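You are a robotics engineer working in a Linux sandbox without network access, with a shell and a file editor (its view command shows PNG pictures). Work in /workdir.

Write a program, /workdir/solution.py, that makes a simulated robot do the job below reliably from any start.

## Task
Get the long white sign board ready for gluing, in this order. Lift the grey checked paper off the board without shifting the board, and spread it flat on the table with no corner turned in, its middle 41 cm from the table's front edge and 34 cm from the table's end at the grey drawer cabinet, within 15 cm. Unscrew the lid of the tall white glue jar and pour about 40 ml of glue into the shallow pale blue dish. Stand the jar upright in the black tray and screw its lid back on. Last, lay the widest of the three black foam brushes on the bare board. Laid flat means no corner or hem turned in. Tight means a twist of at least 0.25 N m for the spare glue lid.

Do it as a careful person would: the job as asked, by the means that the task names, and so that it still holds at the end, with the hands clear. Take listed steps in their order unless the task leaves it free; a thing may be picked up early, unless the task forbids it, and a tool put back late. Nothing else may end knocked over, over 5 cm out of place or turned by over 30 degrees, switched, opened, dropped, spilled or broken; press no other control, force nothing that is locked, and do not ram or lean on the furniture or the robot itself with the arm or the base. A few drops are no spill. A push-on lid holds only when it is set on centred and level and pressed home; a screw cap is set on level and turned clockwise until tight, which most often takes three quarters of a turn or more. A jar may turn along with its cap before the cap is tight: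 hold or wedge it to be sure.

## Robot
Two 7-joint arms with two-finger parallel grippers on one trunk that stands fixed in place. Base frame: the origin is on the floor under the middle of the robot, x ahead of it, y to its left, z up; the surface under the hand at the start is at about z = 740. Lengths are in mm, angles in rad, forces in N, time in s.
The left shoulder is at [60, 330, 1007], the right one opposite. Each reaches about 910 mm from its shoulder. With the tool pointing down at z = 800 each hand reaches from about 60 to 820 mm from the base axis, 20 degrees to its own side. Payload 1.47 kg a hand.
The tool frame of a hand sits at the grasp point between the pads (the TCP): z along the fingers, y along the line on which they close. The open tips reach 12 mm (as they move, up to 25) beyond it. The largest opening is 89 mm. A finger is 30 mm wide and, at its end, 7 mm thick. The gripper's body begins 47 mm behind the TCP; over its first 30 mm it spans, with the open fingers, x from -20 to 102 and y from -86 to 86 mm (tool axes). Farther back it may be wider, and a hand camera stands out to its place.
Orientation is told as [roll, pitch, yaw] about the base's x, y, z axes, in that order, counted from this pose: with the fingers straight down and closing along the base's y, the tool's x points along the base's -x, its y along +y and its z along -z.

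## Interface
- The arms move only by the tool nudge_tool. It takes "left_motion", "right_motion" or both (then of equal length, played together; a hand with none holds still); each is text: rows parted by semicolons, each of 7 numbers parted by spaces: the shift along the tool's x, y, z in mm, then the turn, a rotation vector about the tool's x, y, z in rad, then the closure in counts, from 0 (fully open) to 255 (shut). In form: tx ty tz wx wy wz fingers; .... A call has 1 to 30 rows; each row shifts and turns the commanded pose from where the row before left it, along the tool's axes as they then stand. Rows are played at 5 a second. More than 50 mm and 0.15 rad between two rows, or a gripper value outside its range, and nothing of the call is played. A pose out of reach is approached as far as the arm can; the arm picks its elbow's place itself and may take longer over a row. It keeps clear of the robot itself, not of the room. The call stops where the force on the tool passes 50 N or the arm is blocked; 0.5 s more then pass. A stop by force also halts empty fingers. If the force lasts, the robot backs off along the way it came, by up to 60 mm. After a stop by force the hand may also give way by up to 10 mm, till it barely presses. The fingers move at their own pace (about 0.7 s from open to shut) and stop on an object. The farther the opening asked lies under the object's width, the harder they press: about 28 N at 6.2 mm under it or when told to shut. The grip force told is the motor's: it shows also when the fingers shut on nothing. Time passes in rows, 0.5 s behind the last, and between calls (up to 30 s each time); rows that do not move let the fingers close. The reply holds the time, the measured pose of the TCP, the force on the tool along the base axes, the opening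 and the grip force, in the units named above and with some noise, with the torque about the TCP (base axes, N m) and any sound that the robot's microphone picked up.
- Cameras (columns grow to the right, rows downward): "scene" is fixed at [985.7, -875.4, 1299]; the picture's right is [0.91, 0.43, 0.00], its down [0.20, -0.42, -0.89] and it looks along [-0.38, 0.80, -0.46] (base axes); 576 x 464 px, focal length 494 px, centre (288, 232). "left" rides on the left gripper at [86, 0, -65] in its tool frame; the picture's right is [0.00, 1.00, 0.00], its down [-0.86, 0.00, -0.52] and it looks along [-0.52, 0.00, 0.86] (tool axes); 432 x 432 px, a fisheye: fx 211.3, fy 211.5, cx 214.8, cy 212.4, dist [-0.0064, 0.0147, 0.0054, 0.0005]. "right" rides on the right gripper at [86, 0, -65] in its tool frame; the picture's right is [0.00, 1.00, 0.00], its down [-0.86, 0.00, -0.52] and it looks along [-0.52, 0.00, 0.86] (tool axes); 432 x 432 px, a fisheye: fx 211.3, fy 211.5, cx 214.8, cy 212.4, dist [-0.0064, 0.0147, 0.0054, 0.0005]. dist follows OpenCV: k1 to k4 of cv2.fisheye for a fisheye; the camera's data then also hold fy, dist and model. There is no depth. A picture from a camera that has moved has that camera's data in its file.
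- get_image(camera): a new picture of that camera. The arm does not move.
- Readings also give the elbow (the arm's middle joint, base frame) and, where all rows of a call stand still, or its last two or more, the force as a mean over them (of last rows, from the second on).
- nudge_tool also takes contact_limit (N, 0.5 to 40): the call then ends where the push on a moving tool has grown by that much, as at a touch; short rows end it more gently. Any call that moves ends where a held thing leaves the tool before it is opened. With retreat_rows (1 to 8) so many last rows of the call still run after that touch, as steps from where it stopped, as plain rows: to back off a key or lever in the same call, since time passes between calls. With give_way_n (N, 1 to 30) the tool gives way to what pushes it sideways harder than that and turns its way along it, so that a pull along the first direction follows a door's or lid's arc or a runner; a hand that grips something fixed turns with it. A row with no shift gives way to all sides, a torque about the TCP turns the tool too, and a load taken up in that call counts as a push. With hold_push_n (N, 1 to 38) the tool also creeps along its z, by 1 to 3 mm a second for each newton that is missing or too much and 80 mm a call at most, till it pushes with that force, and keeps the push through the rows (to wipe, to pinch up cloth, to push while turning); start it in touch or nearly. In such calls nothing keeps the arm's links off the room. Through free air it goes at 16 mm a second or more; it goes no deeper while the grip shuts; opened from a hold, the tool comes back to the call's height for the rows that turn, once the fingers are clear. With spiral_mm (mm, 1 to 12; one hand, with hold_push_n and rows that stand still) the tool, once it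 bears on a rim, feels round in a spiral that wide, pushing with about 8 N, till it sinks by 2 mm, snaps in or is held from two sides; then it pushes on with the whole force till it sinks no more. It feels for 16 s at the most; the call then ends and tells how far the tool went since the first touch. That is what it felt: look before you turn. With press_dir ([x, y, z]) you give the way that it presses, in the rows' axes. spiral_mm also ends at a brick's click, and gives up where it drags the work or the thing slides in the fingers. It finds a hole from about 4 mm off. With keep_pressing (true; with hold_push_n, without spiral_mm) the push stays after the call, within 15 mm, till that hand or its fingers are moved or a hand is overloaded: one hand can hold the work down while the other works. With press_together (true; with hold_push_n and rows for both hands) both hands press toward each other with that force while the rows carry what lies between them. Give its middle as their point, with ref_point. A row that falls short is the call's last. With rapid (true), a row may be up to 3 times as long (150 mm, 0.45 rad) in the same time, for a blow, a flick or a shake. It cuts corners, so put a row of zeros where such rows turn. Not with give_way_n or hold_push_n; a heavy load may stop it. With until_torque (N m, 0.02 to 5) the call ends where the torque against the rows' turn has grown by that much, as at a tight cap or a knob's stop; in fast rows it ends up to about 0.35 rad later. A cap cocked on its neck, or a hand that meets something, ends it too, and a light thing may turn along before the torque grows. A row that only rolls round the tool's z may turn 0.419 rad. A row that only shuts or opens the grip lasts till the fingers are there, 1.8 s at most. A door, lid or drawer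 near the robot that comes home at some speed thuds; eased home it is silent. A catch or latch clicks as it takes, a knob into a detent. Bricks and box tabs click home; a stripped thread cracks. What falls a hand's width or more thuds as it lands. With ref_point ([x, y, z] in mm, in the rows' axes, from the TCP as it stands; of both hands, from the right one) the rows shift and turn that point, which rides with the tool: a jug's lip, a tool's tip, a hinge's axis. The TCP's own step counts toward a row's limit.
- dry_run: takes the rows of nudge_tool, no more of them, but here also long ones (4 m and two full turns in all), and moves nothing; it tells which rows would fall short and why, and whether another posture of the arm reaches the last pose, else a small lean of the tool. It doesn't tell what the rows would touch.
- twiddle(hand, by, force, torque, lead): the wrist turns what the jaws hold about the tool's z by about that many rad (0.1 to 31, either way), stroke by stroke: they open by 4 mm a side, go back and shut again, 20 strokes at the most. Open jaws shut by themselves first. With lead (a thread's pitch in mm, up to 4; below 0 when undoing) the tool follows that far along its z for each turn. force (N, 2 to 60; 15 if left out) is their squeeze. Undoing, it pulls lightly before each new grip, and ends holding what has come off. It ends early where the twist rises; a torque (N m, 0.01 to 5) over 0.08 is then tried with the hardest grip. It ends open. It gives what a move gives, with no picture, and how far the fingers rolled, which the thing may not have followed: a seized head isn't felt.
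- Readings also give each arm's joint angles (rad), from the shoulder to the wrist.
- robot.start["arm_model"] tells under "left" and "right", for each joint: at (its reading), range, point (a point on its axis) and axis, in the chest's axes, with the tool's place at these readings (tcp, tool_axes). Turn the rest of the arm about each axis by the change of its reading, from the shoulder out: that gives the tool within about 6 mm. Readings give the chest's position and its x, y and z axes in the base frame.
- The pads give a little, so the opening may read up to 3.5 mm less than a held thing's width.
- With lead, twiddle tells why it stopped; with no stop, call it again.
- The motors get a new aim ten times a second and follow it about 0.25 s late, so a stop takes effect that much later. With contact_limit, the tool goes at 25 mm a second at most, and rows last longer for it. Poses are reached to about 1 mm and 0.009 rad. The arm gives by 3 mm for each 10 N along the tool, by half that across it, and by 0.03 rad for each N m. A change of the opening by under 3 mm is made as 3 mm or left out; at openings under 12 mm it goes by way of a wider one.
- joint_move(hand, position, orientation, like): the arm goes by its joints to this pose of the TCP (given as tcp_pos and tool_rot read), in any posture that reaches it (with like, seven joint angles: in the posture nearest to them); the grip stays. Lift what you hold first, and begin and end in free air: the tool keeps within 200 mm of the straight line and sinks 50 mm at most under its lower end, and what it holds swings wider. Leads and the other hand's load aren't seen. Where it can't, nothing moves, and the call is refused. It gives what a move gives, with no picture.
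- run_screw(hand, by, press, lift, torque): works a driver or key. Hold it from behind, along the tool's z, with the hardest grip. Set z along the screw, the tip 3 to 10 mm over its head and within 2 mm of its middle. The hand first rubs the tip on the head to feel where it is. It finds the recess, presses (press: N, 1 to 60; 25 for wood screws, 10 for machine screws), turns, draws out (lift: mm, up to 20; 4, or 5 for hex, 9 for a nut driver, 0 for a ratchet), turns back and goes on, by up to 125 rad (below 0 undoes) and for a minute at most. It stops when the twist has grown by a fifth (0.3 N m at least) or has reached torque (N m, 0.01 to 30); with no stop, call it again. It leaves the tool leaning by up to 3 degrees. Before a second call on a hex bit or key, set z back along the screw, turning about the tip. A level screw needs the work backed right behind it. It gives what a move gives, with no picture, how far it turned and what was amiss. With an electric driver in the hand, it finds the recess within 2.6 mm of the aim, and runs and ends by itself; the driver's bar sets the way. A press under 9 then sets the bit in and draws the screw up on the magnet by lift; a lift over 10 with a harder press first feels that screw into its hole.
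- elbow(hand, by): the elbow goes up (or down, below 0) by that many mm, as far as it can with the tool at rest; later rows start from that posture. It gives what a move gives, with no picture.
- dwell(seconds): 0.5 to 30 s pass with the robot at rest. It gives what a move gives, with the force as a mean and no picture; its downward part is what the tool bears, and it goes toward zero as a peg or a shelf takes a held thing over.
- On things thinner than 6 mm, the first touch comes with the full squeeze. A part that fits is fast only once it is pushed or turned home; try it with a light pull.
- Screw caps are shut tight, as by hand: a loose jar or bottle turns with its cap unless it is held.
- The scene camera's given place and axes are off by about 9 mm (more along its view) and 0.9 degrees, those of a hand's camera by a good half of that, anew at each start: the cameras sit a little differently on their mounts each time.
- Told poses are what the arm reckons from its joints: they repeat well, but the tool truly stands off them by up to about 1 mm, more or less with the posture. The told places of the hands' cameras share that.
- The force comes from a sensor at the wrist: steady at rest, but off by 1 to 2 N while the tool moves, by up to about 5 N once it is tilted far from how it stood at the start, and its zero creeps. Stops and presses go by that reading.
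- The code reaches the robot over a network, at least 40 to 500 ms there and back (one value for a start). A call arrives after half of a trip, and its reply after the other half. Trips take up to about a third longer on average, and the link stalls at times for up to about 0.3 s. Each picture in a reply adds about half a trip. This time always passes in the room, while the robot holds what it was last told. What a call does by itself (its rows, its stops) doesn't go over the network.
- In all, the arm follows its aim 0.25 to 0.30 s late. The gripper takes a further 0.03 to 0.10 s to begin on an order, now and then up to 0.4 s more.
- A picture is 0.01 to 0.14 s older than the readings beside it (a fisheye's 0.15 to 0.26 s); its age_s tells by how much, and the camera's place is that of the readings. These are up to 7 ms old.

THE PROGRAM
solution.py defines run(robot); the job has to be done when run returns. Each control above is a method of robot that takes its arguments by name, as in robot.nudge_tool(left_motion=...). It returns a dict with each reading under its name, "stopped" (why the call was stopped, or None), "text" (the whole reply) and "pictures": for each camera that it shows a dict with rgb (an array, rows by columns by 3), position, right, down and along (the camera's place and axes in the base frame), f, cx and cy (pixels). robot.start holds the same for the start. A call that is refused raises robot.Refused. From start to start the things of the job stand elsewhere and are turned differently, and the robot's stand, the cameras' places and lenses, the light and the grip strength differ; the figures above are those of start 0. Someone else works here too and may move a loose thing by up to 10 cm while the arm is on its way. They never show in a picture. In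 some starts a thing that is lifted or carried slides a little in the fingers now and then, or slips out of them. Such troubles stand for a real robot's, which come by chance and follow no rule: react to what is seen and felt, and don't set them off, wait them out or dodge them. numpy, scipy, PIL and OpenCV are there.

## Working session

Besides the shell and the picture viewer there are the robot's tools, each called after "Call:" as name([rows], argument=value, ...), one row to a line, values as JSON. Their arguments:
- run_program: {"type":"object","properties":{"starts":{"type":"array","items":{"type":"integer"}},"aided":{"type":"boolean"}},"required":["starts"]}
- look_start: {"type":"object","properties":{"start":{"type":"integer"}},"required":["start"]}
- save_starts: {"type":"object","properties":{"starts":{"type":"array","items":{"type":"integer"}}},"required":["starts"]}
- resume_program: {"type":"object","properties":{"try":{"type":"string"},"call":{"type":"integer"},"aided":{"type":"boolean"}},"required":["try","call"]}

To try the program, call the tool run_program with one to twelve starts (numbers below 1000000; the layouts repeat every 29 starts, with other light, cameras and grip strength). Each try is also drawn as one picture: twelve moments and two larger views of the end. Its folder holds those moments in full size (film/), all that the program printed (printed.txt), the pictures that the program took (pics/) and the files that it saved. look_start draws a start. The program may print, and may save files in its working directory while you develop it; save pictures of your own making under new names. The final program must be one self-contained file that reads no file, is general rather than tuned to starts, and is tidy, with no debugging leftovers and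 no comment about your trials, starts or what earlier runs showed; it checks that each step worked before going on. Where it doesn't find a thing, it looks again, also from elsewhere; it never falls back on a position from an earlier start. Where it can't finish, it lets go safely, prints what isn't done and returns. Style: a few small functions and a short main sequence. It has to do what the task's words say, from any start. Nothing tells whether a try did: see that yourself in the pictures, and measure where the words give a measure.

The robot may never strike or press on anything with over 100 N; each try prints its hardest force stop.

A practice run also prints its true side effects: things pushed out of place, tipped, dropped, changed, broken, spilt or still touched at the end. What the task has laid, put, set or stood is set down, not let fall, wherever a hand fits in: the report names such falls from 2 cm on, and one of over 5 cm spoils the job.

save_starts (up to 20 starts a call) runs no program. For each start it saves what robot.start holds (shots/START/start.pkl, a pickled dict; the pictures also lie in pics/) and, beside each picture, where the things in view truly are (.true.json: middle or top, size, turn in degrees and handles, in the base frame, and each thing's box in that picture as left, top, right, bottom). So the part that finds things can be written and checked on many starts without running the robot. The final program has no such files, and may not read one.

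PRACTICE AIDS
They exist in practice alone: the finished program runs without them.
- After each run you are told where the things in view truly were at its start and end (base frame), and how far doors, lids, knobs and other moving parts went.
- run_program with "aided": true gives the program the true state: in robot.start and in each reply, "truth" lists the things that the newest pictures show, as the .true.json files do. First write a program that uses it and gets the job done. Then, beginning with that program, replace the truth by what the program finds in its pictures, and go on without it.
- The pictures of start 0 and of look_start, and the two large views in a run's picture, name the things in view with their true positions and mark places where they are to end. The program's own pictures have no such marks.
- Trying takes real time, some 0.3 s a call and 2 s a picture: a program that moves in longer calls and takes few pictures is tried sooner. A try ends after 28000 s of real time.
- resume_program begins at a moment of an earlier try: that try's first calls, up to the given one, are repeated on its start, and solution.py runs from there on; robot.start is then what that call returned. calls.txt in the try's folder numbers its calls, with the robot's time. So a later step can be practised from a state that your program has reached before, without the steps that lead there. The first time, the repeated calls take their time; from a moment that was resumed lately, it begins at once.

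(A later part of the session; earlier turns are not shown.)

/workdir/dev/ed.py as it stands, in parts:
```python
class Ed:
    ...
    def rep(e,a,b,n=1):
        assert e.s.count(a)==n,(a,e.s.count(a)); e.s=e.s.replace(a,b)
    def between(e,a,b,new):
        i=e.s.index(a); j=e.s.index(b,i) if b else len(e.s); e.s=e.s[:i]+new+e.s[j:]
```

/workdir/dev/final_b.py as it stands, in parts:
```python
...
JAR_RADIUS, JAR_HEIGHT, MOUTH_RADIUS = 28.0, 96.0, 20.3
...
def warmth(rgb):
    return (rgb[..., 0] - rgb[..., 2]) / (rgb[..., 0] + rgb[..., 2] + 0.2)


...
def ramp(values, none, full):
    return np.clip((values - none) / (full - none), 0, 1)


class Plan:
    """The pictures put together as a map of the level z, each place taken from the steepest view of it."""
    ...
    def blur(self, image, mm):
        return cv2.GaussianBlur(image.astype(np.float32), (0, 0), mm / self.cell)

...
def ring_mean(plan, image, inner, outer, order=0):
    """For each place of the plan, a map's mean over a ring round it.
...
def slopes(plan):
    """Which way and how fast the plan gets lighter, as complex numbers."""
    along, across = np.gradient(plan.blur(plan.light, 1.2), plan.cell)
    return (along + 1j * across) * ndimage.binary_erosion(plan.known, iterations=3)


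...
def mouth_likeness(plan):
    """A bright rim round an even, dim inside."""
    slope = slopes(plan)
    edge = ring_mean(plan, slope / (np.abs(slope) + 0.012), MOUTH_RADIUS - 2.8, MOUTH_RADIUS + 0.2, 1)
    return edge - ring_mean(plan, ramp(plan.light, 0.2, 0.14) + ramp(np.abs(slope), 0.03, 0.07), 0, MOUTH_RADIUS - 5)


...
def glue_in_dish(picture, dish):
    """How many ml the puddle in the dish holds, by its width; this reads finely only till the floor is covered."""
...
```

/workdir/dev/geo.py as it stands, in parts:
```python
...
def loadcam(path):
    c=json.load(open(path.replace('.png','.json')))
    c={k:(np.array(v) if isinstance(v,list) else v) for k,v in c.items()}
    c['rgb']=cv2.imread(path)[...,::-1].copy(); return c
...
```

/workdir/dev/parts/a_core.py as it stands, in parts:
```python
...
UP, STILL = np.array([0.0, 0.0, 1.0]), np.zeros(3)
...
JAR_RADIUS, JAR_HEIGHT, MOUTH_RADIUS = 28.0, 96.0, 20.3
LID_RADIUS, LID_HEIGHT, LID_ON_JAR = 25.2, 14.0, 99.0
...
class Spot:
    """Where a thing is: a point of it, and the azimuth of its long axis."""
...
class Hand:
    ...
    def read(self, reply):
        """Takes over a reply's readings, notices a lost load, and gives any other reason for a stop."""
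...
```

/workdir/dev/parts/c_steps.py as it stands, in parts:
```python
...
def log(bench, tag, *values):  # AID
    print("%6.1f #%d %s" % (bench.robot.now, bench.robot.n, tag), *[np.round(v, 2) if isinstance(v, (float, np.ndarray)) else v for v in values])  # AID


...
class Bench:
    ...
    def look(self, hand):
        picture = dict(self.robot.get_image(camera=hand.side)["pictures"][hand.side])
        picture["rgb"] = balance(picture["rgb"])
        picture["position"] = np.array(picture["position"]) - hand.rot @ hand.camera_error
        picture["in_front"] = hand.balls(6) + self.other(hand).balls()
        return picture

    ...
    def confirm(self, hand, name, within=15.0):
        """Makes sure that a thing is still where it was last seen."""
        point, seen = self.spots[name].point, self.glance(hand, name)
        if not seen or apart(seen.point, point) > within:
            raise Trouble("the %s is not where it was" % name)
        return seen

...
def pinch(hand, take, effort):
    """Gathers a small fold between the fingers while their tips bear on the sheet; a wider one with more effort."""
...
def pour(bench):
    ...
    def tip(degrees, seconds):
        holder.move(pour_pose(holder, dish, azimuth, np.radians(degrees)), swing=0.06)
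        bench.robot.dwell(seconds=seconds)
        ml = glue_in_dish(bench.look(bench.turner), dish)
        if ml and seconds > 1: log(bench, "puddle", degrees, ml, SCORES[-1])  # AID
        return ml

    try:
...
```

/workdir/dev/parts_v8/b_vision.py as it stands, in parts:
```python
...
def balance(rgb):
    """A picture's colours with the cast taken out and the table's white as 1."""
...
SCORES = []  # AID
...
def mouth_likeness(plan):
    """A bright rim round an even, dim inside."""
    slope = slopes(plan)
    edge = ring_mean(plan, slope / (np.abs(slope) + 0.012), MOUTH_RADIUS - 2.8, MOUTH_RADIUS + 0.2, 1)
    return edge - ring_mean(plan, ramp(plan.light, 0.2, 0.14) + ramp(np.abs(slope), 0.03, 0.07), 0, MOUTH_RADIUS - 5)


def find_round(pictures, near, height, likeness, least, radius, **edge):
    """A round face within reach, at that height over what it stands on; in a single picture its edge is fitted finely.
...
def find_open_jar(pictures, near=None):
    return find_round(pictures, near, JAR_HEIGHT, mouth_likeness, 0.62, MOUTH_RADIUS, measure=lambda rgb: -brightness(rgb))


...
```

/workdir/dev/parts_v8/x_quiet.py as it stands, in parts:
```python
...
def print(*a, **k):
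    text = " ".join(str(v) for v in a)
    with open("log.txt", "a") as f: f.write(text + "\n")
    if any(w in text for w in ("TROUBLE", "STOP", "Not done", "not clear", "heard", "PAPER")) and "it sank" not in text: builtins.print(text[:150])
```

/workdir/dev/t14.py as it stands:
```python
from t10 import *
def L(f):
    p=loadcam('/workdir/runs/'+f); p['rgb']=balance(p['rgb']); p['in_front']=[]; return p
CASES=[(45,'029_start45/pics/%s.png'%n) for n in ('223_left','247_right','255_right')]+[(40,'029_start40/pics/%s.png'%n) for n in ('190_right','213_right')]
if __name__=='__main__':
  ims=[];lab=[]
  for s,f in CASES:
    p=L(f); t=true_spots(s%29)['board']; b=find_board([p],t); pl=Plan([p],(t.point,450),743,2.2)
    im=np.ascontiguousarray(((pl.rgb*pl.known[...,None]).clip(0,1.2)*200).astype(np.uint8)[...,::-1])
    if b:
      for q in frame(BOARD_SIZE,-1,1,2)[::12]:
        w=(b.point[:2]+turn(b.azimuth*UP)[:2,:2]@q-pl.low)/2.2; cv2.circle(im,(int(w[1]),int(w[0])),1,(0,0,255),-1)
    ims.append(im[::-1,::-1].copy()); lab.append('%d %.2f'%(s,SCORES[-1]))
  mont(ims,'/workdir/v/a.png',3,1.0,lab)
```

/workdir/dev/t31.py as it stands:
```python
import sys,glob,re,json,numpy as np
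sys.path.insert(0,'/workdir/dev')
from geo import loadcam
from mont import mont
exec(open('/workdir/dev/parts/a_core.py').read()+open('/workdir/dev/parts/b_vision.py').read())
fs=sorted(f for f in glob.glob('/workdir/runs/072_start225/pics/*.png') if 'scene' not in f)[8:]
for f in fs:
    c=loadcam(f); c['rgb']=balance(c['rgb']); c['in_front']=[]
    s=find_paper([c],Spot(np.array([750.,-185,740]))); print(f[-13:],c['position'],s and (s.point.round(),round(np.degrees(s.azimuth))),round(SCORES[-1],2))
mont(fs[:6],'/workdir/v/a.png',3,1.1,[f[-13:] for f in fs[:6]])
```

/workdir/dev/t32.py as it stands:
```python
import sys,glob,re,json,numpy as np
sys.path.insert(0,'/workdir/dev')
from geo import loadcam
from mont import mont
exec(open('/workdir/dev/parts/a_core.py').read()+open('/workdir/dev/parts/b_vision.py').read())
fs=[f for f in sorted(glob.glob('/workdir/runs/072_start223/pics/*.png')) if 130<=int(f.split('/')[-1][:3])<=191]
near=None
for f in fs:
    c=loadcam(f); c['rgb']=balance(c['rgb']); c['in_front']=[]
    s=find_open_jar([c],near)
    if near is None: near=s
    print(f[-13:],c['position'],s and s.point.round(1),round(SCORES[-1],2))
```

View /workdir/v/a.png

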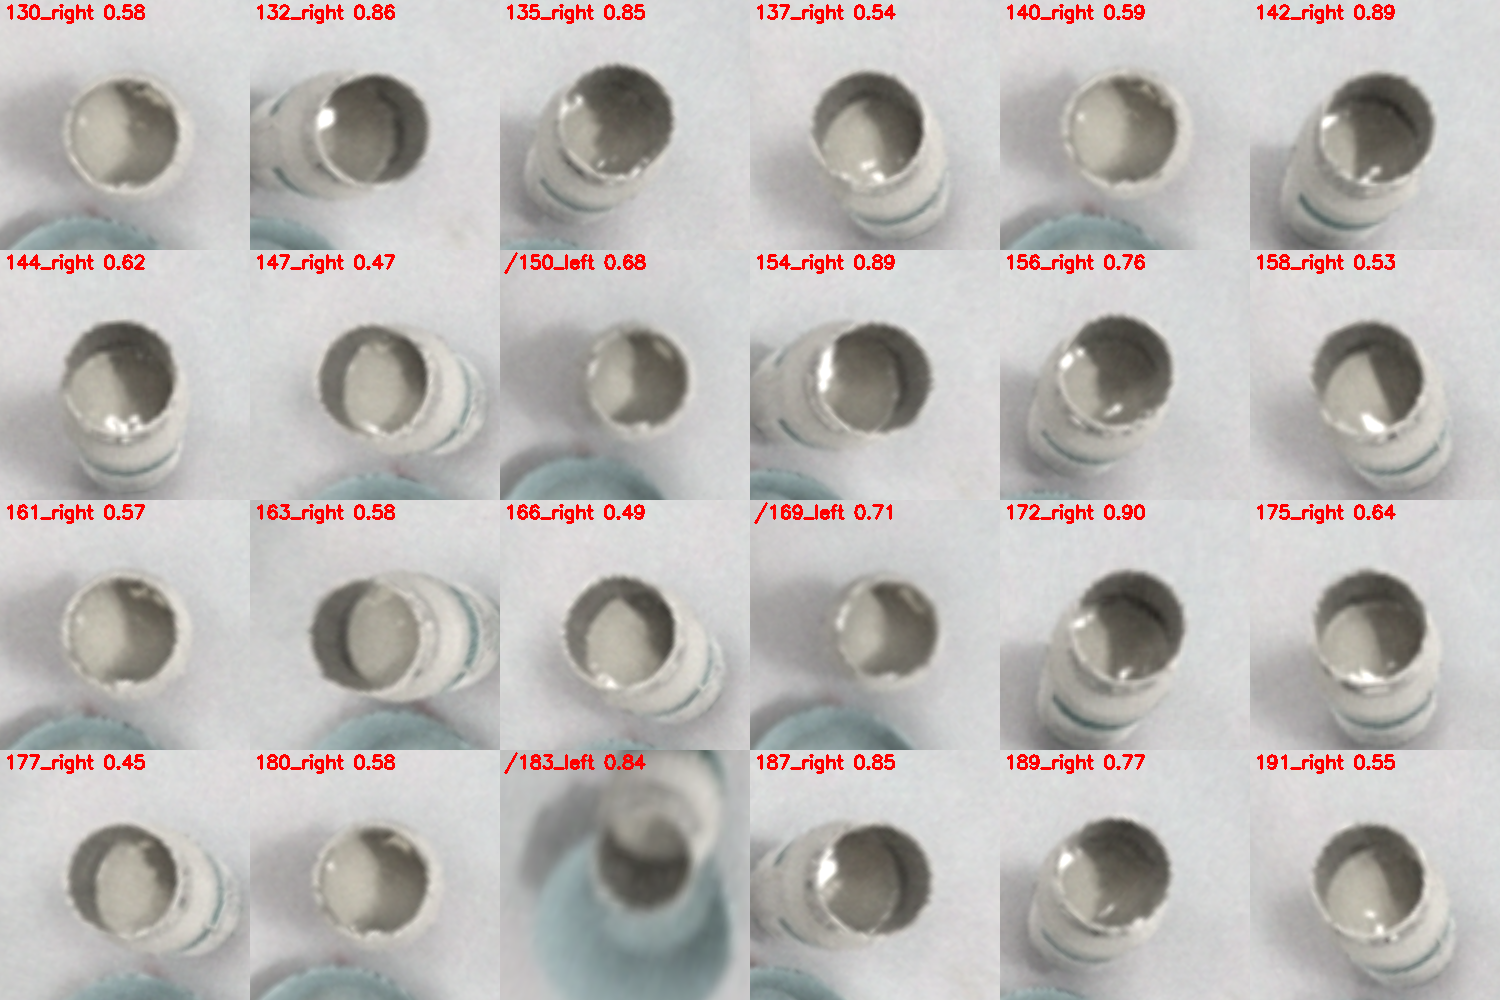

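```bash
cd /workdir/dev; cat t23.py; cat t22.py | head -20; ls -la /tmp/mouths.pkl; cat vis.py | head -30; nproc; ls ../runs | wc -l
```

```text
from t14 import *
import pickle,os
if not os.path.exists('/tmp/mouths.pkl'):
    C=[]
    for d in sorted(glob.glob('/workdir/runs/04[89]_*')+glob.glob('/workdir/runs/05[57]_*')+glob.glob('/workdir/runs/029_*')):
        s=int(d.split('start')[1]); tr=true_spots(s%29)['tray'].point
        for f in sorted(glob.glob(d+'/pics/*.png'))[25:]:
            if 'scene' in f: continue
            p=L(f[len('/workdir/runs/'):])
            if apart(p['position'],tr)<150 and 1000<p['position'][2]<1200 and p['along'][2]<-0.7:
                near=Spot(at_height(tr,744.)); sp=find_open_jar([p],near); sc=SCORES[-1]; find_shut_jar([p],near)
                if SCORES[-1]<0.8: C.append((f[14:],Plan([p],(tr,170),840,2.2),tr,sc))
    pickle.dump(C,open('/tmp/mouths.pkl','wb'))
C=pickle.load(open('/tmp/mouths.pkl','rb'))
def v0(plan): return mouth_likeness(plan)
def v1(plan):
    slope = slopes(plan)
    edge = ring_mean(plan, slope / (np.abs(slope) + 0.008), MOUTH_RADIUS - 2.8, MOUTH_RADIUS + 0.8, 1)
    return edge - ring_mean(plan, ramp(plan.light, 0.2, 0.14) + ramp(np.abs(slope), 0.03, 0.07), 0, MOUTH_RADIUS - 5)
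def v2(plan):
    slope = slopes(plan)
    edge = ring_mean(plan, slope / (np.abs(slope) + 0.012), MOUTH_RADIUS - 2.8, MOUTH_RADIUS + 0.2, 1)
    return edge - ring_mean(plan, ramp(plan.light, 0.2, 0.14) + ramp(np.abs(slope), 0.03, 0.07), 0, MOUTH_RADIUS - 5)
R=[]
for f,pl,tr,sc in C:
    d=np.hypot(pl.x-tr[0],pl.y-tr[1]); row=[]
    for v in (v0,v1,v2):
        m=np.where(ring_mean(pl,pl.known,0,MOUTH_RADIUS+4)>0.97,v(pl),-9); row+=[m[d<16].max(),m[d>28].max()]
    R.append(row)
R=np.array(R); np.set_printoptions(precision=2,suppress=True,linewidth=200)
for i in np.argsort(R[:,0])[:26]: print(C[i][0],R[i])
print(len(R),'false max',R[:,1::2].max(0),np.percentile(R[:,1::2],90,axis=0),'median true',np.median(R[:,::2],axis=0))
from t14 import *
import sys
ims=[];lab=[]
for n,c in (('057_start67/pics/162_left',(349,-60)),('057_start67/pics/194_left',(349,-60)),('057_start67/pics/220_left',(349,-60)),('057_start67/pics/180_left',(349,-60))):
    p=L(n+'.png'); pl=Plan([p],(np.array([*c,0.]),70),840,0.45); s=find_open_jar([p],Spot(np.array([*c,744.])))
    ims.append(np.ascontiguousarray((((pl.rgb*pl.known[...,None]).clip(0,1.2))*210).astype(np.uint8)[::-1,::-1,::-1])); lab.append('%s %.2f'%(n[-8:],SCORES[-1]))
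for r in (70,48,50,52):
    fs=sorted(glob.glob('/workdir/runs/057_start%d/pics/*.png'%r)); best=[]
    tr=true_spots(r%29)['tray'].point
    for f in fs[10:]:
        if 'scene' in f: continue
        p=L(f[len('/workdir/runs/'):])
        if abs(p['position'][2]-1035)<6 and apart(p['position'],tr)<110: best.append((f,p))
    f,p=best[-1]; pl=Plan([p],(tr,70),840,0.45); s=find_open_jar([p],Spot(at_height(tr,744.)))
    ims.append(np.ascontiguousarray((((pl.rgb*pl.known[...,None]).clip(0,1.2))*210).astype(np.uint8)[::-1,::-1,::-1])); lab.append('%d %s %.2f'%(r,f[-13:-4],SCORES[-1]))
mont(ims,'/workdir/v/a.png',4,1.0,lab)
-rw-r--r-- 1 agent agent 70594307 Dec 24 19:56 /tmp/mouths.pkl
import sys,time,glob; sys.path.insert(0,'/workdir/dev')
from geo import start,truth,loadcam; from mont import mont
exec(open('/workdir/dev/parts/a_core.py').read()+open('/workdir/dev/parts/b_vision.py').read())
np.set_printoptions(linewidth=200,suppress=True,precision=2)
def true_spots(s):
    T=truth(s%29 if s>=40 else s); o={}
    c=np.array(T['long gingham paper']['own_corners']); e=max([c[1]-c[0],c[2]-c[1]],key=np.linalg.norm); o['paper']=Spot(c.mean(0),azimuth_of(e))
    for k,n,x in (('board','long sign board',np.pi/2),('tray','black drip tray',np.pi/2),('dish','glue dish',0),('jar','spare glue jar',0)):
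        o[k]=Spot(at_height(T[n]['centre'],TABLE),np.radians(T[n]['yaw'])+x)
    t=T['wide foam brush']; a=np.radians(t['yaw']); o['brush']=Spot(at_height(t['centre'],TABLE)+45*heading(a),a)
    g=T['left of the table_top']['top']; o['corner']=Spot(np.array([g[0]-410,g[1]+340,TABLE]))
    return o
def pic(p):
    p=dict(p); p['position']=np.array(p['position'],float); return p
def err(name,f,t):
    if f is None: return 999,9
    per={'brush':2*np.pi,'dish':1e-9,'jar':1e-9}.get(name,np.pi)
    return apart(f.point,t.point),abs((f.azimuth-t.azimuth+per/2)%per-per/2)
2
175
```

```bash
cd /workdir/dev; cat > t34.py <<'E'
from t14 import *
import pickle,os
C=pickle.load(open('/tmp/mouths.pkl','rb'))
N=[]
for f in sorted(glob.glob('/workdir/runs/072_start223/pics/*.png')):
    if 130<=int(f.split('/')[-1][:3])<=191:
        p=L(f[len('/workdir/runs/'):]); tr=np.array([390.,-86,740]); N.append((f[14:],Plan([p],(tr,170),836,2.2),tr,0))
def v0(plan): return mouth_likeness(plan)
def mk(wf,wc,lo=0.03,hi=0.07,k=0.012):
    def v(plan):
        slope = slopes(plan)
        edge = ring_mean(plan, slope / (np.abs(slope) + k), MOUTH_RADIUS - 2.8, MOUTH_RADIUS + 0.2, 1)
        w=plan.blur(warmth(plan.rgb),2)
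        cream = ramp(w,0.015,0.04)*ramp(w,0.16,0.11)
        return edge - ring_mean(plan, ramp(plan.light, 0.2, 0.14) + wf*ramp(np.abs(slope), lo, hi)-wc*cream, 0, MOUTH_RADIUS - 5)
    return v
V=[v0,mk(0.4,0),mk(0.4,0.1),mk(0.4,0.2),mk(1,0.2),mk(0.4,0.15,k=0.008)]
np.set_printoptions(precision=2,suppress=True,linewidth=200)
for name,S in (('old',C),('new',N)):
    R=[]
    for f,pl,tr,sc in S:
        d=np.hypot(pl.x-tr[0],pl.y-tr[1]); row=[]
        for v in V:
            m=np.where(ring_mean(pl,pl.known,0,MOUTH_RADIUS+4)>0.97,v(pl),-9); row+=[m[d<16].max(),m[d>28].max()]
        R.append(row)
    R=np.array(R)
    for i in np.argsort(R[:,0])[:14]: print(S[i][0][-32:],R[i])
    print(name,len(R),'false max',R[:,1::2].max(0),'p90',np.percentile(R[:,1::2],90,axis=0),'median true',np.median(R[:,::2],axis=0))
    for i in np.argsort(-R[:,7])[:5]: print('  false',S[i][0][-32:],R[i])
E
time python3 t34.py
```

```text
057_start70/pics/245_right.png [0.   0.49 0.06 0.5  0.06 0.51 0.06 0.51 0.   0.49 0.08 0.55]
049_start41/pics/204_right.png [0.03 0.49 0.06 0.52 0.06 0.52 0.06 0.53 0.03 0.5  0.1  0.57]
057_start67/pics/244_left.png [0.06 0.33 0.15 0.33 0.24 0.36 0.33 0.41 0.24 0.41 0.31 0.43]
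057_start67/pics/235_left.png [0.19 0.52 0.2  0.53 0.3  0.54 0.39 0.54 0.38 0.52 0.37 0.57]
057_start67/pics/220_left.png [0.49 0.31 0.6  0.31 0.69 0.36 0.78 0.4  0.68 0.4  0.79 0.42]
057_start59/pics/298_right.png [0.52 0.39 0.58 0.39 0.67 0.39 0.76 0.39 0.7  0.39 0.75 0.46]
057_start59/pics/212_right.png [0.52 0.39 0.57 0.39 0.66 0.39 0.75 0.41 0.7  0.41 0.74 0.46]
057_start59/pics/269_right.png [0.54 0.37 0.61 0.37 0.69 0.37 0.78 0.43 0.71 0.43 0.78 0.43]
057_start59/pics/355_right.png [0.54 0.35 0.6  0.35 0.69 0.35 0.77 0.4  0.72 0.4  0.77 0.41]
057_start59/pics/327_right.png [0.55 0.42 0.61 0.42 0.7  0.42 0.79 0.42 0.72 0.42 0.78 0.49]
057_start59/pics/239_right.png [0.56 0.39 0.61 0.39 0.69 0.39 0.78 0.41 0.73 0.41 0.78 0.45]
055_start59/pics/216_right.png [0.58 0.39 0.64 0.39 0.73 0.39 0.82 0.43 0.76 0.43 0.81 0.45]
055_start59/pics/190_right.png [0.59 0.36 0.64 0.36 0.73 0.36 0.82 0.41 0.77 0.41 0.81 0.42]
055_start67/pics/202_left.png [0.6  0.33 0.67 0.33 0.77 0.37 0.86 0.42 0.78 0.42 0.87 0.44]
old 89 false max [0.57 0.58 0.59 0.6  0.58 0.63] p90 [0.53 0.54 0.54 0.54 0.53 0.6 ] median true [0.75 0.76 0.85 0.94 0.94 0.95]
  false 057_start47/pics/185_right.png [0.76 0.56 0.76 0.58 0.86 0.59 0.96 0.6  0.96 0.58 0.96 0.63]
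  false 029_start45/pics/183_right.png [0.74 0.57 0.74 0.58 0.84 0.58 0.94 0.59 0.94 0.58 0.95 0.63]
  false 055_start62/pics/154_left.png [0.81 0.57 0.81 0.57 0.88 0.57 0.96 0.57 0.96 0.57 0.97 0.61]
  false 055_start59/pics/199_left.png [0.77 0.52 0.77 0.54 0.87 0.55 0.96 0.56 0.96 0.54 0.96 0.58]
  false 057_start67/pics/207_left.png [0.76 0.53 0.76 0.54 0.86 0.55 0.96 0.55 0.96 0.53 0.96 0.58]
072_start223/pics/177_right.png [0.26 0.34 0.37 0.34 0.47 0.34 0.56 0.4  0.45 0.34 0.55 0.41]
072_start223/pics/147_right.png [0.28 0.36 0.37 0.36 0.47 0.36 0.57 0.4  0.47 0.36 0.54 0.43]
072_start223/pics/166_right.png [0.3  0.33 0.41 0.33 0.51 0.33 0.61 0.33 0.5  0.33 0.59 0.39]
072_start223/pics/158_right.png [0.33 0.34 0.44 0.34 0.54 0.34 0.64 0.34 0.53 0.34 0.61 0.39]
072_start223/pics/137_right.png [0.35 0.37 0.42 0.37 0.52 0.37 0.62 0.37 0.55 0.37 0.59 0.42]
072_start223/pics/130_right.png [0.35 0.41 0.39 0.41 0.49 0.41 0.59 0.42 0.55 0.41 0.55 0.49]
072_start223/pics/191_right.png [0.35 0.34 0.44 0.34 0.54 0.34 0.64 0.34 0.55 0.34 0.63 0.4 ]
072_start223/pics/161_right.png [0.36 0.4  0.41 0.4  0.51 0.41 0.61 0.41 0.56 0.41 0.58 0.48]
072_start223/pics/180_right.png [0.38 0.42 0.43 0.42 0.53 0.43 0.63 0.43 0.58 0.43 0.6  0.51]
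072_start223/pics/163_right.png [0.38 0.35 0.45 0.35 0.55 0.35 0.65 0.37 0.57 0.35 0.65 0.42]
072_start223/pics/140_right.png [0.39 0.39 0.42 0.4  0.52 0.4  0.62 0.4  0.59 0.4  0.59 0.47]
072_start223/pics/144_right.png [0.42 0.36 0.49 0.36 0.59 0.36 0.69 0.36 0.62 0.36 0.66 0.42]
072_start223/pics/175_right.png [0.44 0.35 0.5  0.35 0.6  0.35 0.7  0.35 0.64 0.35 0.68 0.41]
072_start223/pics/150_left.png [0.5  0.39 0.55 0.39 0.65 0.47 0.75 0.55 0.7  0.45 0.74 0.55]
new 24 false max [0.44 0.48 0.55 0.63 0.59 0.64] p90 [0.43 0.46 0.53 0.61 0.52 0.61] median true [0.43 0.49 0.59 0.69 0.63 0.67]
  false 072_start223/pics/132_right.png [0.66 0.44 0.67 0.47 0.77 0.55 0.87 0.63 0.86 0.54 0.87 0.64]
  false 072_start223/pics/154_right.png [0.69 0.43 0.7  0.46 0.8  0.54 0.9  0.62 0.89 0.52 0.9  0.63]
  false 072_start223/pics/187_right.png [0.65 0.43 0.65 0.46 0.75 0.54 0.85 0.62 0.85 0.52 0.85 0.63]
  false 072_start223/pics/183_left.png [0.64 0.4  0.66 0.48 0.75 0.5  0.84 0.6  0.83 0.59 0.85 0.59]
  false 072_start223/pics/169_left.png [0.52 0.39 0.57 0.41 0.67 0.49 0.77 0.58 0.72 0.48 0.76 0.57]
real	0m8.810s
user	0m8.684s
sys	0m0.225s
```

```bash
cd /workdir/dev; cp -r parts parts_v9; cat > e19.py <<'E'
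from ed import Ed
with Ed('parts/b_vision.py') as e:
    e.rep('''"""A bright rim round an even, dim inside."""''','''"""A bright rim round a dim, cream inside, which may glint and be partly in the light."""''')
    e.rep('''    return edge - ring_mean(plan, ramp(plan.light, 0.2, 0.14) + ramp(np.abs(slope), 0.03, 0.07), 0, MOUTH_RADIUS - 5)
''','''    warm = plan.blur(warmth(plan.rgb), 2)
    cream = ramp(warm, 0.015, 0.04) * ramp(warm, 0.16, 0.11)
    return edge + ring_mean(plan, 0.2 * cream - ramp(plan.light, 0.2, 0.14) - 0.4 * ramp(np.abs(slope), 0.03, 0.07), 0, MOUTH_RADIUS - 5)
''')
    e.rep('mouth_likeness, 0.62,','mouth_likeness, 0.68,')
E
PYTHONPATH=. python3 e19.py; cat > t35.py <<'E'
import sys,glob,re,json,numpy as np
sys.path.insert(0,'/workdir/dev')
from geo import loadcam
exec(open('/workdir/dev/parts/a_core.py').read()+open('/workdir/dev/parts/b_vision.py').read())
near=Spot(np.array([390.,-88,740]))
for tri in ((132,135,137),(142,144,147),(154,156,158),(172,175,177),(187,189,191)):
    effects,points=[],[]
    for n in tri:
        c=loadcam('/workdir/runs/072_start223/pics/%d_right.png'%n); c['rgb']=balance(c['rgb']); c['in_front']=[]
        s=find_open_jar([c],near)
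        rot=np.stack([-0.86*c['down']-0.52*c['along'],c['right'],-0.52*c['down']+0.86*c['along']],1)
        ray=s.point+LID_ON_JAR*UP-c['position']
        effects.append(np.hstack([np.eye(2), rot[:2] - np.outer(ray[:2] / ray[2], rot[2])])); points.append(s.point[:2].copy())
        print(n,s.point.round(1),round(SCORES[-1],2))
    fit, scatter = np.linalg.lstsq(np.vstack(effects), np.hstack(points), rcond=None)[:2]
    print('  ',fit.round(1),scatter)
E
python3 t35.py; python3 t32.py | awk '{print $1,$(NF-3),$(NF-2),$(NF-1),$NF}' | tr '\n' ';'
```

```text
132 [391.6 -88.3 740. ] 1.07
135 [387.7 -90.9 740. ] 1.07
137 [390.6 -90.8 740. ] 0.81
   [388.9 -89.1   6.4   2.  -12.7] [0.62536984]
142 [390.7 -86.5 740. ] 1.1
144 [390.1 -90.  740. ] 0.89
147 [392.1 -88.8 740. ] 0.76
   [390.2 -88.1   4.3   1.8  -9.8] [0.41301619]
154 [391.2 -87.6 740. ] 1.09
156 [388. -91. 740.] 1.01
158 [390.4 -91.  740. ] 0.84
   [389.3 -88.8   6.1   1.9 -13.1] [0.00605975]
172 [390.  -86.2 740. ] 1.12
175 [390.2 -90.1 740. ] 0.9
177 [391.6 -89.1 740. ] 0.76
   [390.3 -88.1   4.7   1.4 -10.7] [0.01660153]
187 [391.9 -87.7 740. ] 1.05
189 [388.9 -91.9 740. ] 1.0
191 [391.2 -90.5 740. ] 0.84
   [388.6 -88.5   7.7   2.  -14.2] [0.08200221]
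130_right.png -75.5 1069.2] None 0.58;132_right.png -88.3 740. ] 0.87;135_right.png -90.9 740. ] 1.08;137_right.png -90.8 740. ] 0.82;140_right.png -89.1 740. ] 0.81;142_right.png -86.5 740. ] 1.11;144_right.png -90. 740. ] 0.88;147_right.png -88.8 740. ] 0.78;/150_left.png -82. 740. ] 0.96;154_right.png -87.6 740. ] 1.09;156_right.png [388. -91. 740.] 1.01;158_right.png -91. 740. ] 0.84;161_right.png -89.3 740. ] 0.79;163_right.png -92.1 740. ] 0.85;166_right.png -90. 740. ] 0.8;/169_left.png -81.7 740. ] 0.97;172_right.png -86.2 740. ] 1.12;175_right.png -90. 740. ] 0.91;177_right.png -89.1 740. ] 0.79;180_right.png -89. 740. ] 0.82;/183_left.png -80.3 740. ] 1.04;187_right.png -87.7 740. ] 1.05;189_right.png -91.9 740. ] 0.99;191_right.png -90.5 740. ] 0.83;
```

```bash
cd /workdir/dev; cat > t36.py <<'E'
import sys,glob,re,json,numpy as np
sys.path.insert(0,'/workdir/dev')
from geo import loadcam
exec(open('/workdir/dev/parts/a_core.py').read()+open('/workdir/dev/parts/b_vision.py').read())
def old(plan):
    slope = slopes(plan)
    edge = ring_mean(plan, slope / (np.abs(slope) + 0.012), MOUTH_RADIUS - 2.8, MOUTH_RADIUS + 0.2, 1)
    return edge - ring_mean(plan, ramp(plan.light, 0.2, 0.14) + ramp(np.abs(slope), 0.03, 0.07), 0, MOUTH_RADIUS - 5)
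for d in sorted(glob.glob('/workdir/runs/072_*'))[:8]:
    fs=sorted(f for f in glob.glob(d+'/pics/*.png') if '/000_' not in f)[:6]
    P=[]
    for f in fs:
        c=loadcam(f); c['rgb']=balance(c['rgb']); c['in_front']=[]; P.append(c)
    out=[]
    for lk in (old,mouth_likeness):
        s=find_round(P,None,JAR_HEIGHT,lk,0,MOUTH_RADIUS); out.append((round(float(SCORES[-1]),2),s.point[:2].round()))
    print(d[-8:],out)
E
time python3 t36.py
```

```text
start215 [(0.59, array([ 302., -287.])), (0.8, array([ 260., -479.]))]
start216 [(0.54, array([ 504., -105.])), (0.69, array([ 255., -686.]))]
start217 [(0.53, array([ 348., -481.])), (0.67, array([ 819., -345.]))]
start218 [(0.58, array([ 511., -136.])), (0.67, array([ 253., -725.]))]
start219 [(0.5, array([ 464., -202.])), (0.69, array([788.,  16.]))]
start220 [(0.54, array([ 460., -177.])), (0.69, array([ 814., -144.]))]
start221 [(0.55, array([ 451., -197.])), (0.67, array([ 249., -624.]))]
start222 [(0.61, array([ 418., -433.])), (0.72, array([291., 166.]))]
real	0m27.128s
user	0m25.045s
sys	0m2.772s
```

```bash
cd /workdir/dev; cat ../runs/072_start225/printed.txt; python3 t31.py; grep -n "def move_paper" -B14 -A30 parts/c_steps.py
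```

```text
Setback: the paper did not come along
Setback: the paper is not where it was
Setback: the paper is not where it was
Setback: the paper is not where it was
Setback: the paper is not where it was
Setback: the paper is not where it was
Setback: the paper is not where it was
Setback: the paper is not where it was
Not done (the paper is not where it was): spread the paper on the table, unscrew the lid, pour the glue, stand the jar in the tray, screw the lid on, lay the brush on the board.
018_right.png [ 767.4 -178.5 1067.8] (array([ 748., -183.,  740.]), 170) 0.88
022_right.png [ 751.8 -157.8  956.3] (array([ 752., -183.,  740.]), 171) 0.87
037_right.png [ 770.1 -181.1 1068.4] (array([ 759., -195.,  740.]), 163) 0.76
041_right.png [ 767.  -170.2  957. ] (array([ 734., -176.,  740.]), 173) 0.75
047_right.png [ 752.  -170.5 1068.3] (array([ 762., -196.,  740.]), 163) 0.76
051_right.png [ 772.6 -161.2  947.6] (array([ 733., -179.,  740.]), 174) 0.76
059_right.png [ 799.2 -161.5 1061.4] (array([ 760., -195.,  740.]), 163) 0.76
062_right.png [ 727.4 -186.9  939.8] (array([ 730., -170.,  740.]), 172) 0.79
069_right.png [ 748.4 -167.9 1069. ] (array([ 761., -196.,  740.]), 163) 0.76
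072_right.png [ 728.3 -186.   940.6] (array([ 729., -169.,  740.]), 172) 0.78
079_right.png [ 748.7 -166.3 1069.2] (array([ 762., -196.,  740.]), 163) 0.76
082_right.png [ 773.2 -161.2  948. ] (array([ 734., -179.,  740.]), 174) 0.76
089_right.png [ 752.1 -174.6 1068.8] (array([ 762., -195.,  740.]), 163) 0.76
092_right.png [ 767.  -181.3  962.8] (array([ 734., -175.,  740.]), 173) 0.74
099_right.png [ 672.9 -187.6 1063.8] (array([ 763., -198.,  740.]), 162) 0.75
103_right.png [ 773.2 -163.   947.9] (array([ 733., -179.,  740.]), 175) 0.76
145-    """The pose in which the lowest edge of the shut fingers lies on point."""
146-    rot = pointing(azimuth, lean)
147-    return point - rot @ [-15 * np.sign(lean), 0, 24], rot
148-
149-
150-def pinch(hand, take, effort):
151-    """Gathers a small fold between the fingers while their tips bear on the sheet; a wider one with more effort."""
152-    hand.opening = PINCH + 6 * effort
153-    hand.move(above(take, 12))
154-    hand.touch(above(take, -12))
155-    hand.fingers(*[hand.opening] * 3, *np.linspace(hand.opening, SHUT, 8), SHUT, SHUT, SHUT,
156-                 hold_push_n=min(6 + effort, 8), press_dir=(hand.rot.T @ -UP).tolist())
157-
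158-
159:def move_paper(bench):
160-    """Pinches the paper up by one edge and lets it spring open at its place, unless it lies there."""
161-    paper, goal = bench.locate("paper", 330), bench.spots["corner"].point + PAPER_GOAL
162-    if apart(paper.point, goal) < 90:
163-        return bench.locate("board", 400)
164-    options, carry = [], TABLE + 135
165-    for hand, quarter, lean, azimuth in itertools.product(bench.hands, range(4), np.arange(0, 0.85, 0.1), (-0.3, 0.0, 0.3)):
166-        back, side = PAPER_SIZE[quarter % 2] / 2 - PINCH_INSET, paper.azimuth + quarter * np.pi / 2
167-        take = tip_pose(at_height(paper.point, BOARD_TOP) - back * heading(side), side, lean)
168-        lay = tip_pose(goal - back * heading(azimuth), azimuth, lean)
169-        options.append((hand, lean + 0.3 * (quarter % 2 == 0) + abs(azimuth), [raised(take, carry), take, raised(take, carry), raised(lay, carry), lay]))
170-    hand, (_, take, lift, over, lay) = bench.go(options, bench.things(), PINCH)
171-    bench.confirm(hand, "paper", 30)
172-    pinch(hand, take, min(bench.setbacks, 3))
173-    hand.move(lift, step=10)
174-    log(bench, "paper lifted", hand.side, hand.width, take[1][:, 2])  # AID
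175-    if hand.width < 0.7:
176-        raise Trouble("the paper did not come along")
177-    hand.carry("paper")
178-    hand.move(over, above(lay, 14), step=18, swing=0.07)
179-    bench.spots["paper"] = Spot(goal)
180-    hand.touch(above(lay, -12), 2)
181-    hand.release(14, 22, 30, 30)
182-    hand.move(above(lay, 60), step=10)
183-    log(bench, "let go")  # AID
184-
185-
186-# ---------------------------------------------------------------- taking the jar
187-
188-HOLD_LEAN, HOLD_HEIGHT, HOLD_SHORT = np.pi / 2 - 0.175, 59.0, 10.0
189-CARRY = DISH_TOP + 20 + HOLD_HEIGHT
```

View /workdir/v/a.png

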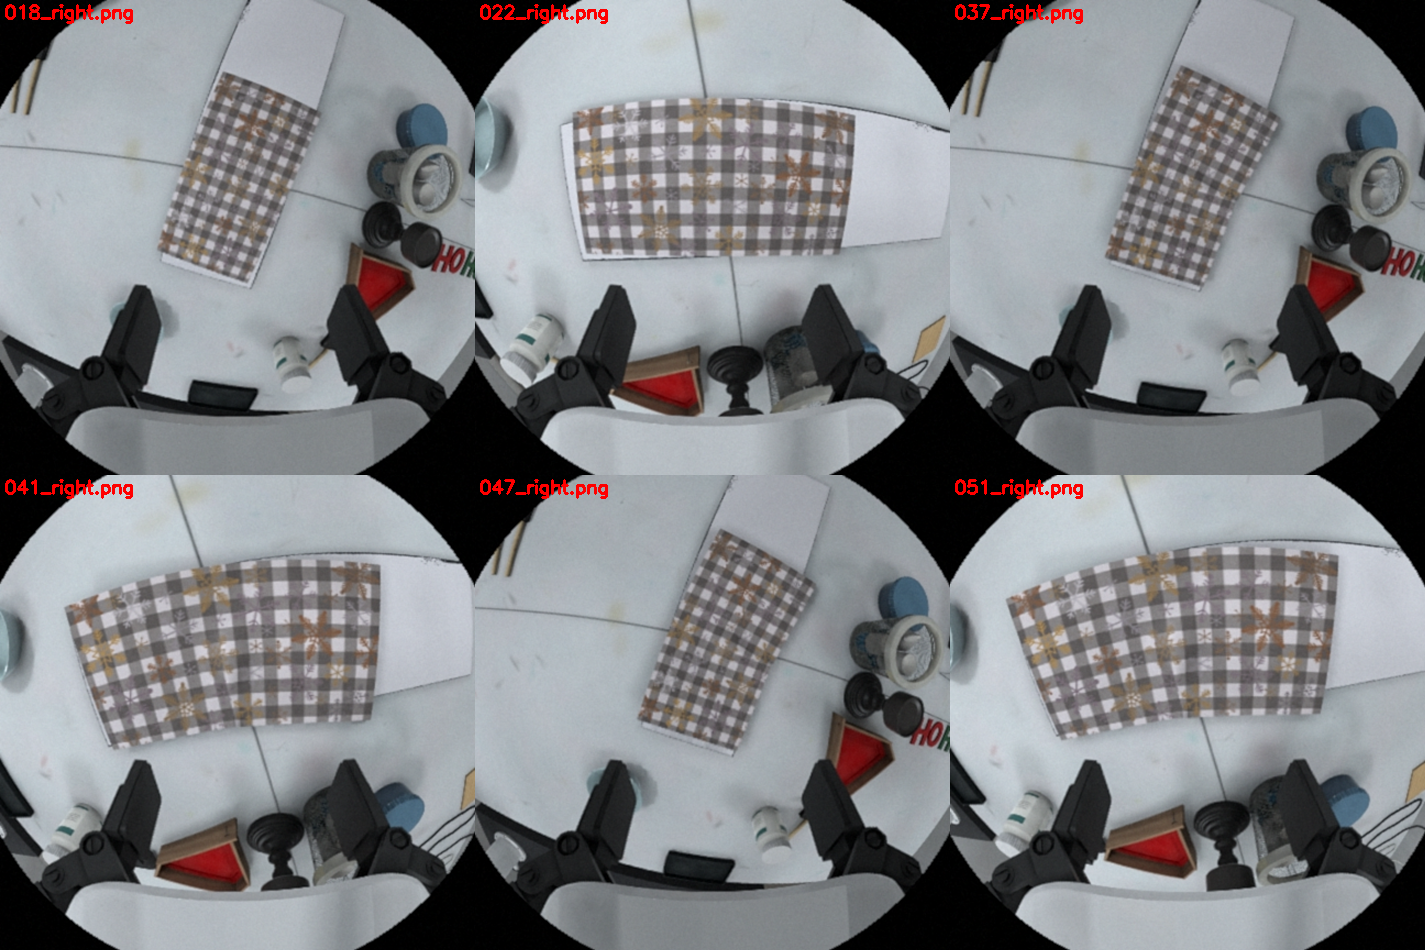

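```bash
cd /workdir/dev; grep -n "ml = glue_in_dish" -B3 -A4 parts/c_steps.py; cat > e20.py <<'E'
from ed import Ed
with Ed('parts/c_steps.py') as e:
    e.rep('''    bench.confirm(hand, "paper", 30)
    pinch(hand, take, min(bench.setbacks, 3))
''','''    bench.confirm(hand, "paper", 55 if bench.setbacks else 30)
    pinch(hand, take, min(bench.setbacks, 3))
''')
    e.between('''        ml = glue_in_dish(''','''        return ml
''','''        return glue_in_dish(bench.look(bench.turner), dish)
''')
E
cat ed.py
```

```text
594-    def tip(degrees, seconds):
595-        holder.move(pour_pose(holder, dish, azimuth, np.radians(degrees)), swing=0.06)
596-        bench.robot.dwell(seconds=seconds)
597:        ml = glue_in_dish(bench.look(bench.turner), dish)
598-        if ml and seconds > 1: log(bench, "puddle", degrees, ml, SCORES[-1])  # AID
599-        return ml
600-
601-    try:
class Ed:
    def __init__(e,name): e.p='/workdir/dev/'+name; e.s=open(e.p).read()
    def __enter__(e): return e
    def __exit__(e,t,*a):
        if t is None: open(e.p,'w').write(e.s)
    def rep(e,a,b,n=1):
        assert e.s.count(a)==n,(a,e.s.count(a)); e.s=e.s.replace(a,b)
    def between(e,a,b,new):
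        i=e.s.index(a); j=e.s.index(b,i) if b else len(e.s); e.s=e.s[:i]+new+e.s[j:]
```

```bash
cd /workdir/dev; cat > e20.py <<'E'
from ed import Ed
with Ed('parts/c_steps.py') as e:
    e.rep('''    bench.confirm(hand, "paper", 30)
''','''    bench.confirm(hand, "paper", 55 if bench.setbacks else 30)
''')
    e.rep('''        ml = glue_in_dish(bench.look(bench.turner), dish)
        if ml and seconds > 1: log(bench, "puddle", degrees, ml, SCORES[-1])  # AID
        return ml
''','''        return glue_in_dish(bench.look(bench.turner), dish)
''')
E
PYTHONPATH=. python3 e20.py; python3 final.py; cp ../solution.py final_c.py; diff final_b.py final_c.py; python3 -m py_compile ../solution.py && echo ok; rm -rf ../__pycache__
```

```text
unused top ['run']
unused attrs set()
UNDEFINED move {'burst', 'step', 'within', 'swing'}
unused local find_corner {'near'}
1449 lines; longest 153 []
576c576
<     """A bright rim round an even, dim inside."""
---
>     """A bright rim round a dim, cream inside, which may glint and be partly in the light."""
579c579,581
<     return edge - ring_mean(plan, ramp(plan.light, 0.2, 0.14) + ramp(np.abs(slope), 0.03, 0.07), 0, MOUTH_RADIUS - 5)
---
>     warm = plan.blur(warmth(plan.rgb), 2)
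>     cream = ramp(warm, 0.015, 0.04) * ramp(warm, 0.16, 0.11)
>     return edge + ring_mean(plan, 0.2 * cream - ramp(plan.light, 0.2, 0.14) - 0.4 * ramp(np.abs(slope), 0.03, 0.07), 0, MOUTH_RADIUS - 5)
612c614
<     return find_round(pictures, near, JAR_HEIGHT, mouth_likeness, 0.62, MOUTH_RADIUS, measure=lambda rgb: -brightness(rgb))
---
>     return find_round(pictures, near, JAR_HEIGHT, mouth_likeness, 0.68, MOUTH_RADIUS, measure=lambda rgb: -brightness(rgb))
820c822
<     bench.confirm(hand, "paper", 30)
---
>     bench.confirm(hand, "paper", 55 if bench.setbacks else 30)
1233,1234c1235
<         ml = glue_in_dish(bench.look(bench.turner), dish)
<         return ml
---
>         return glue_in_dish(bench.look(bench.turner), dish)
ok
```

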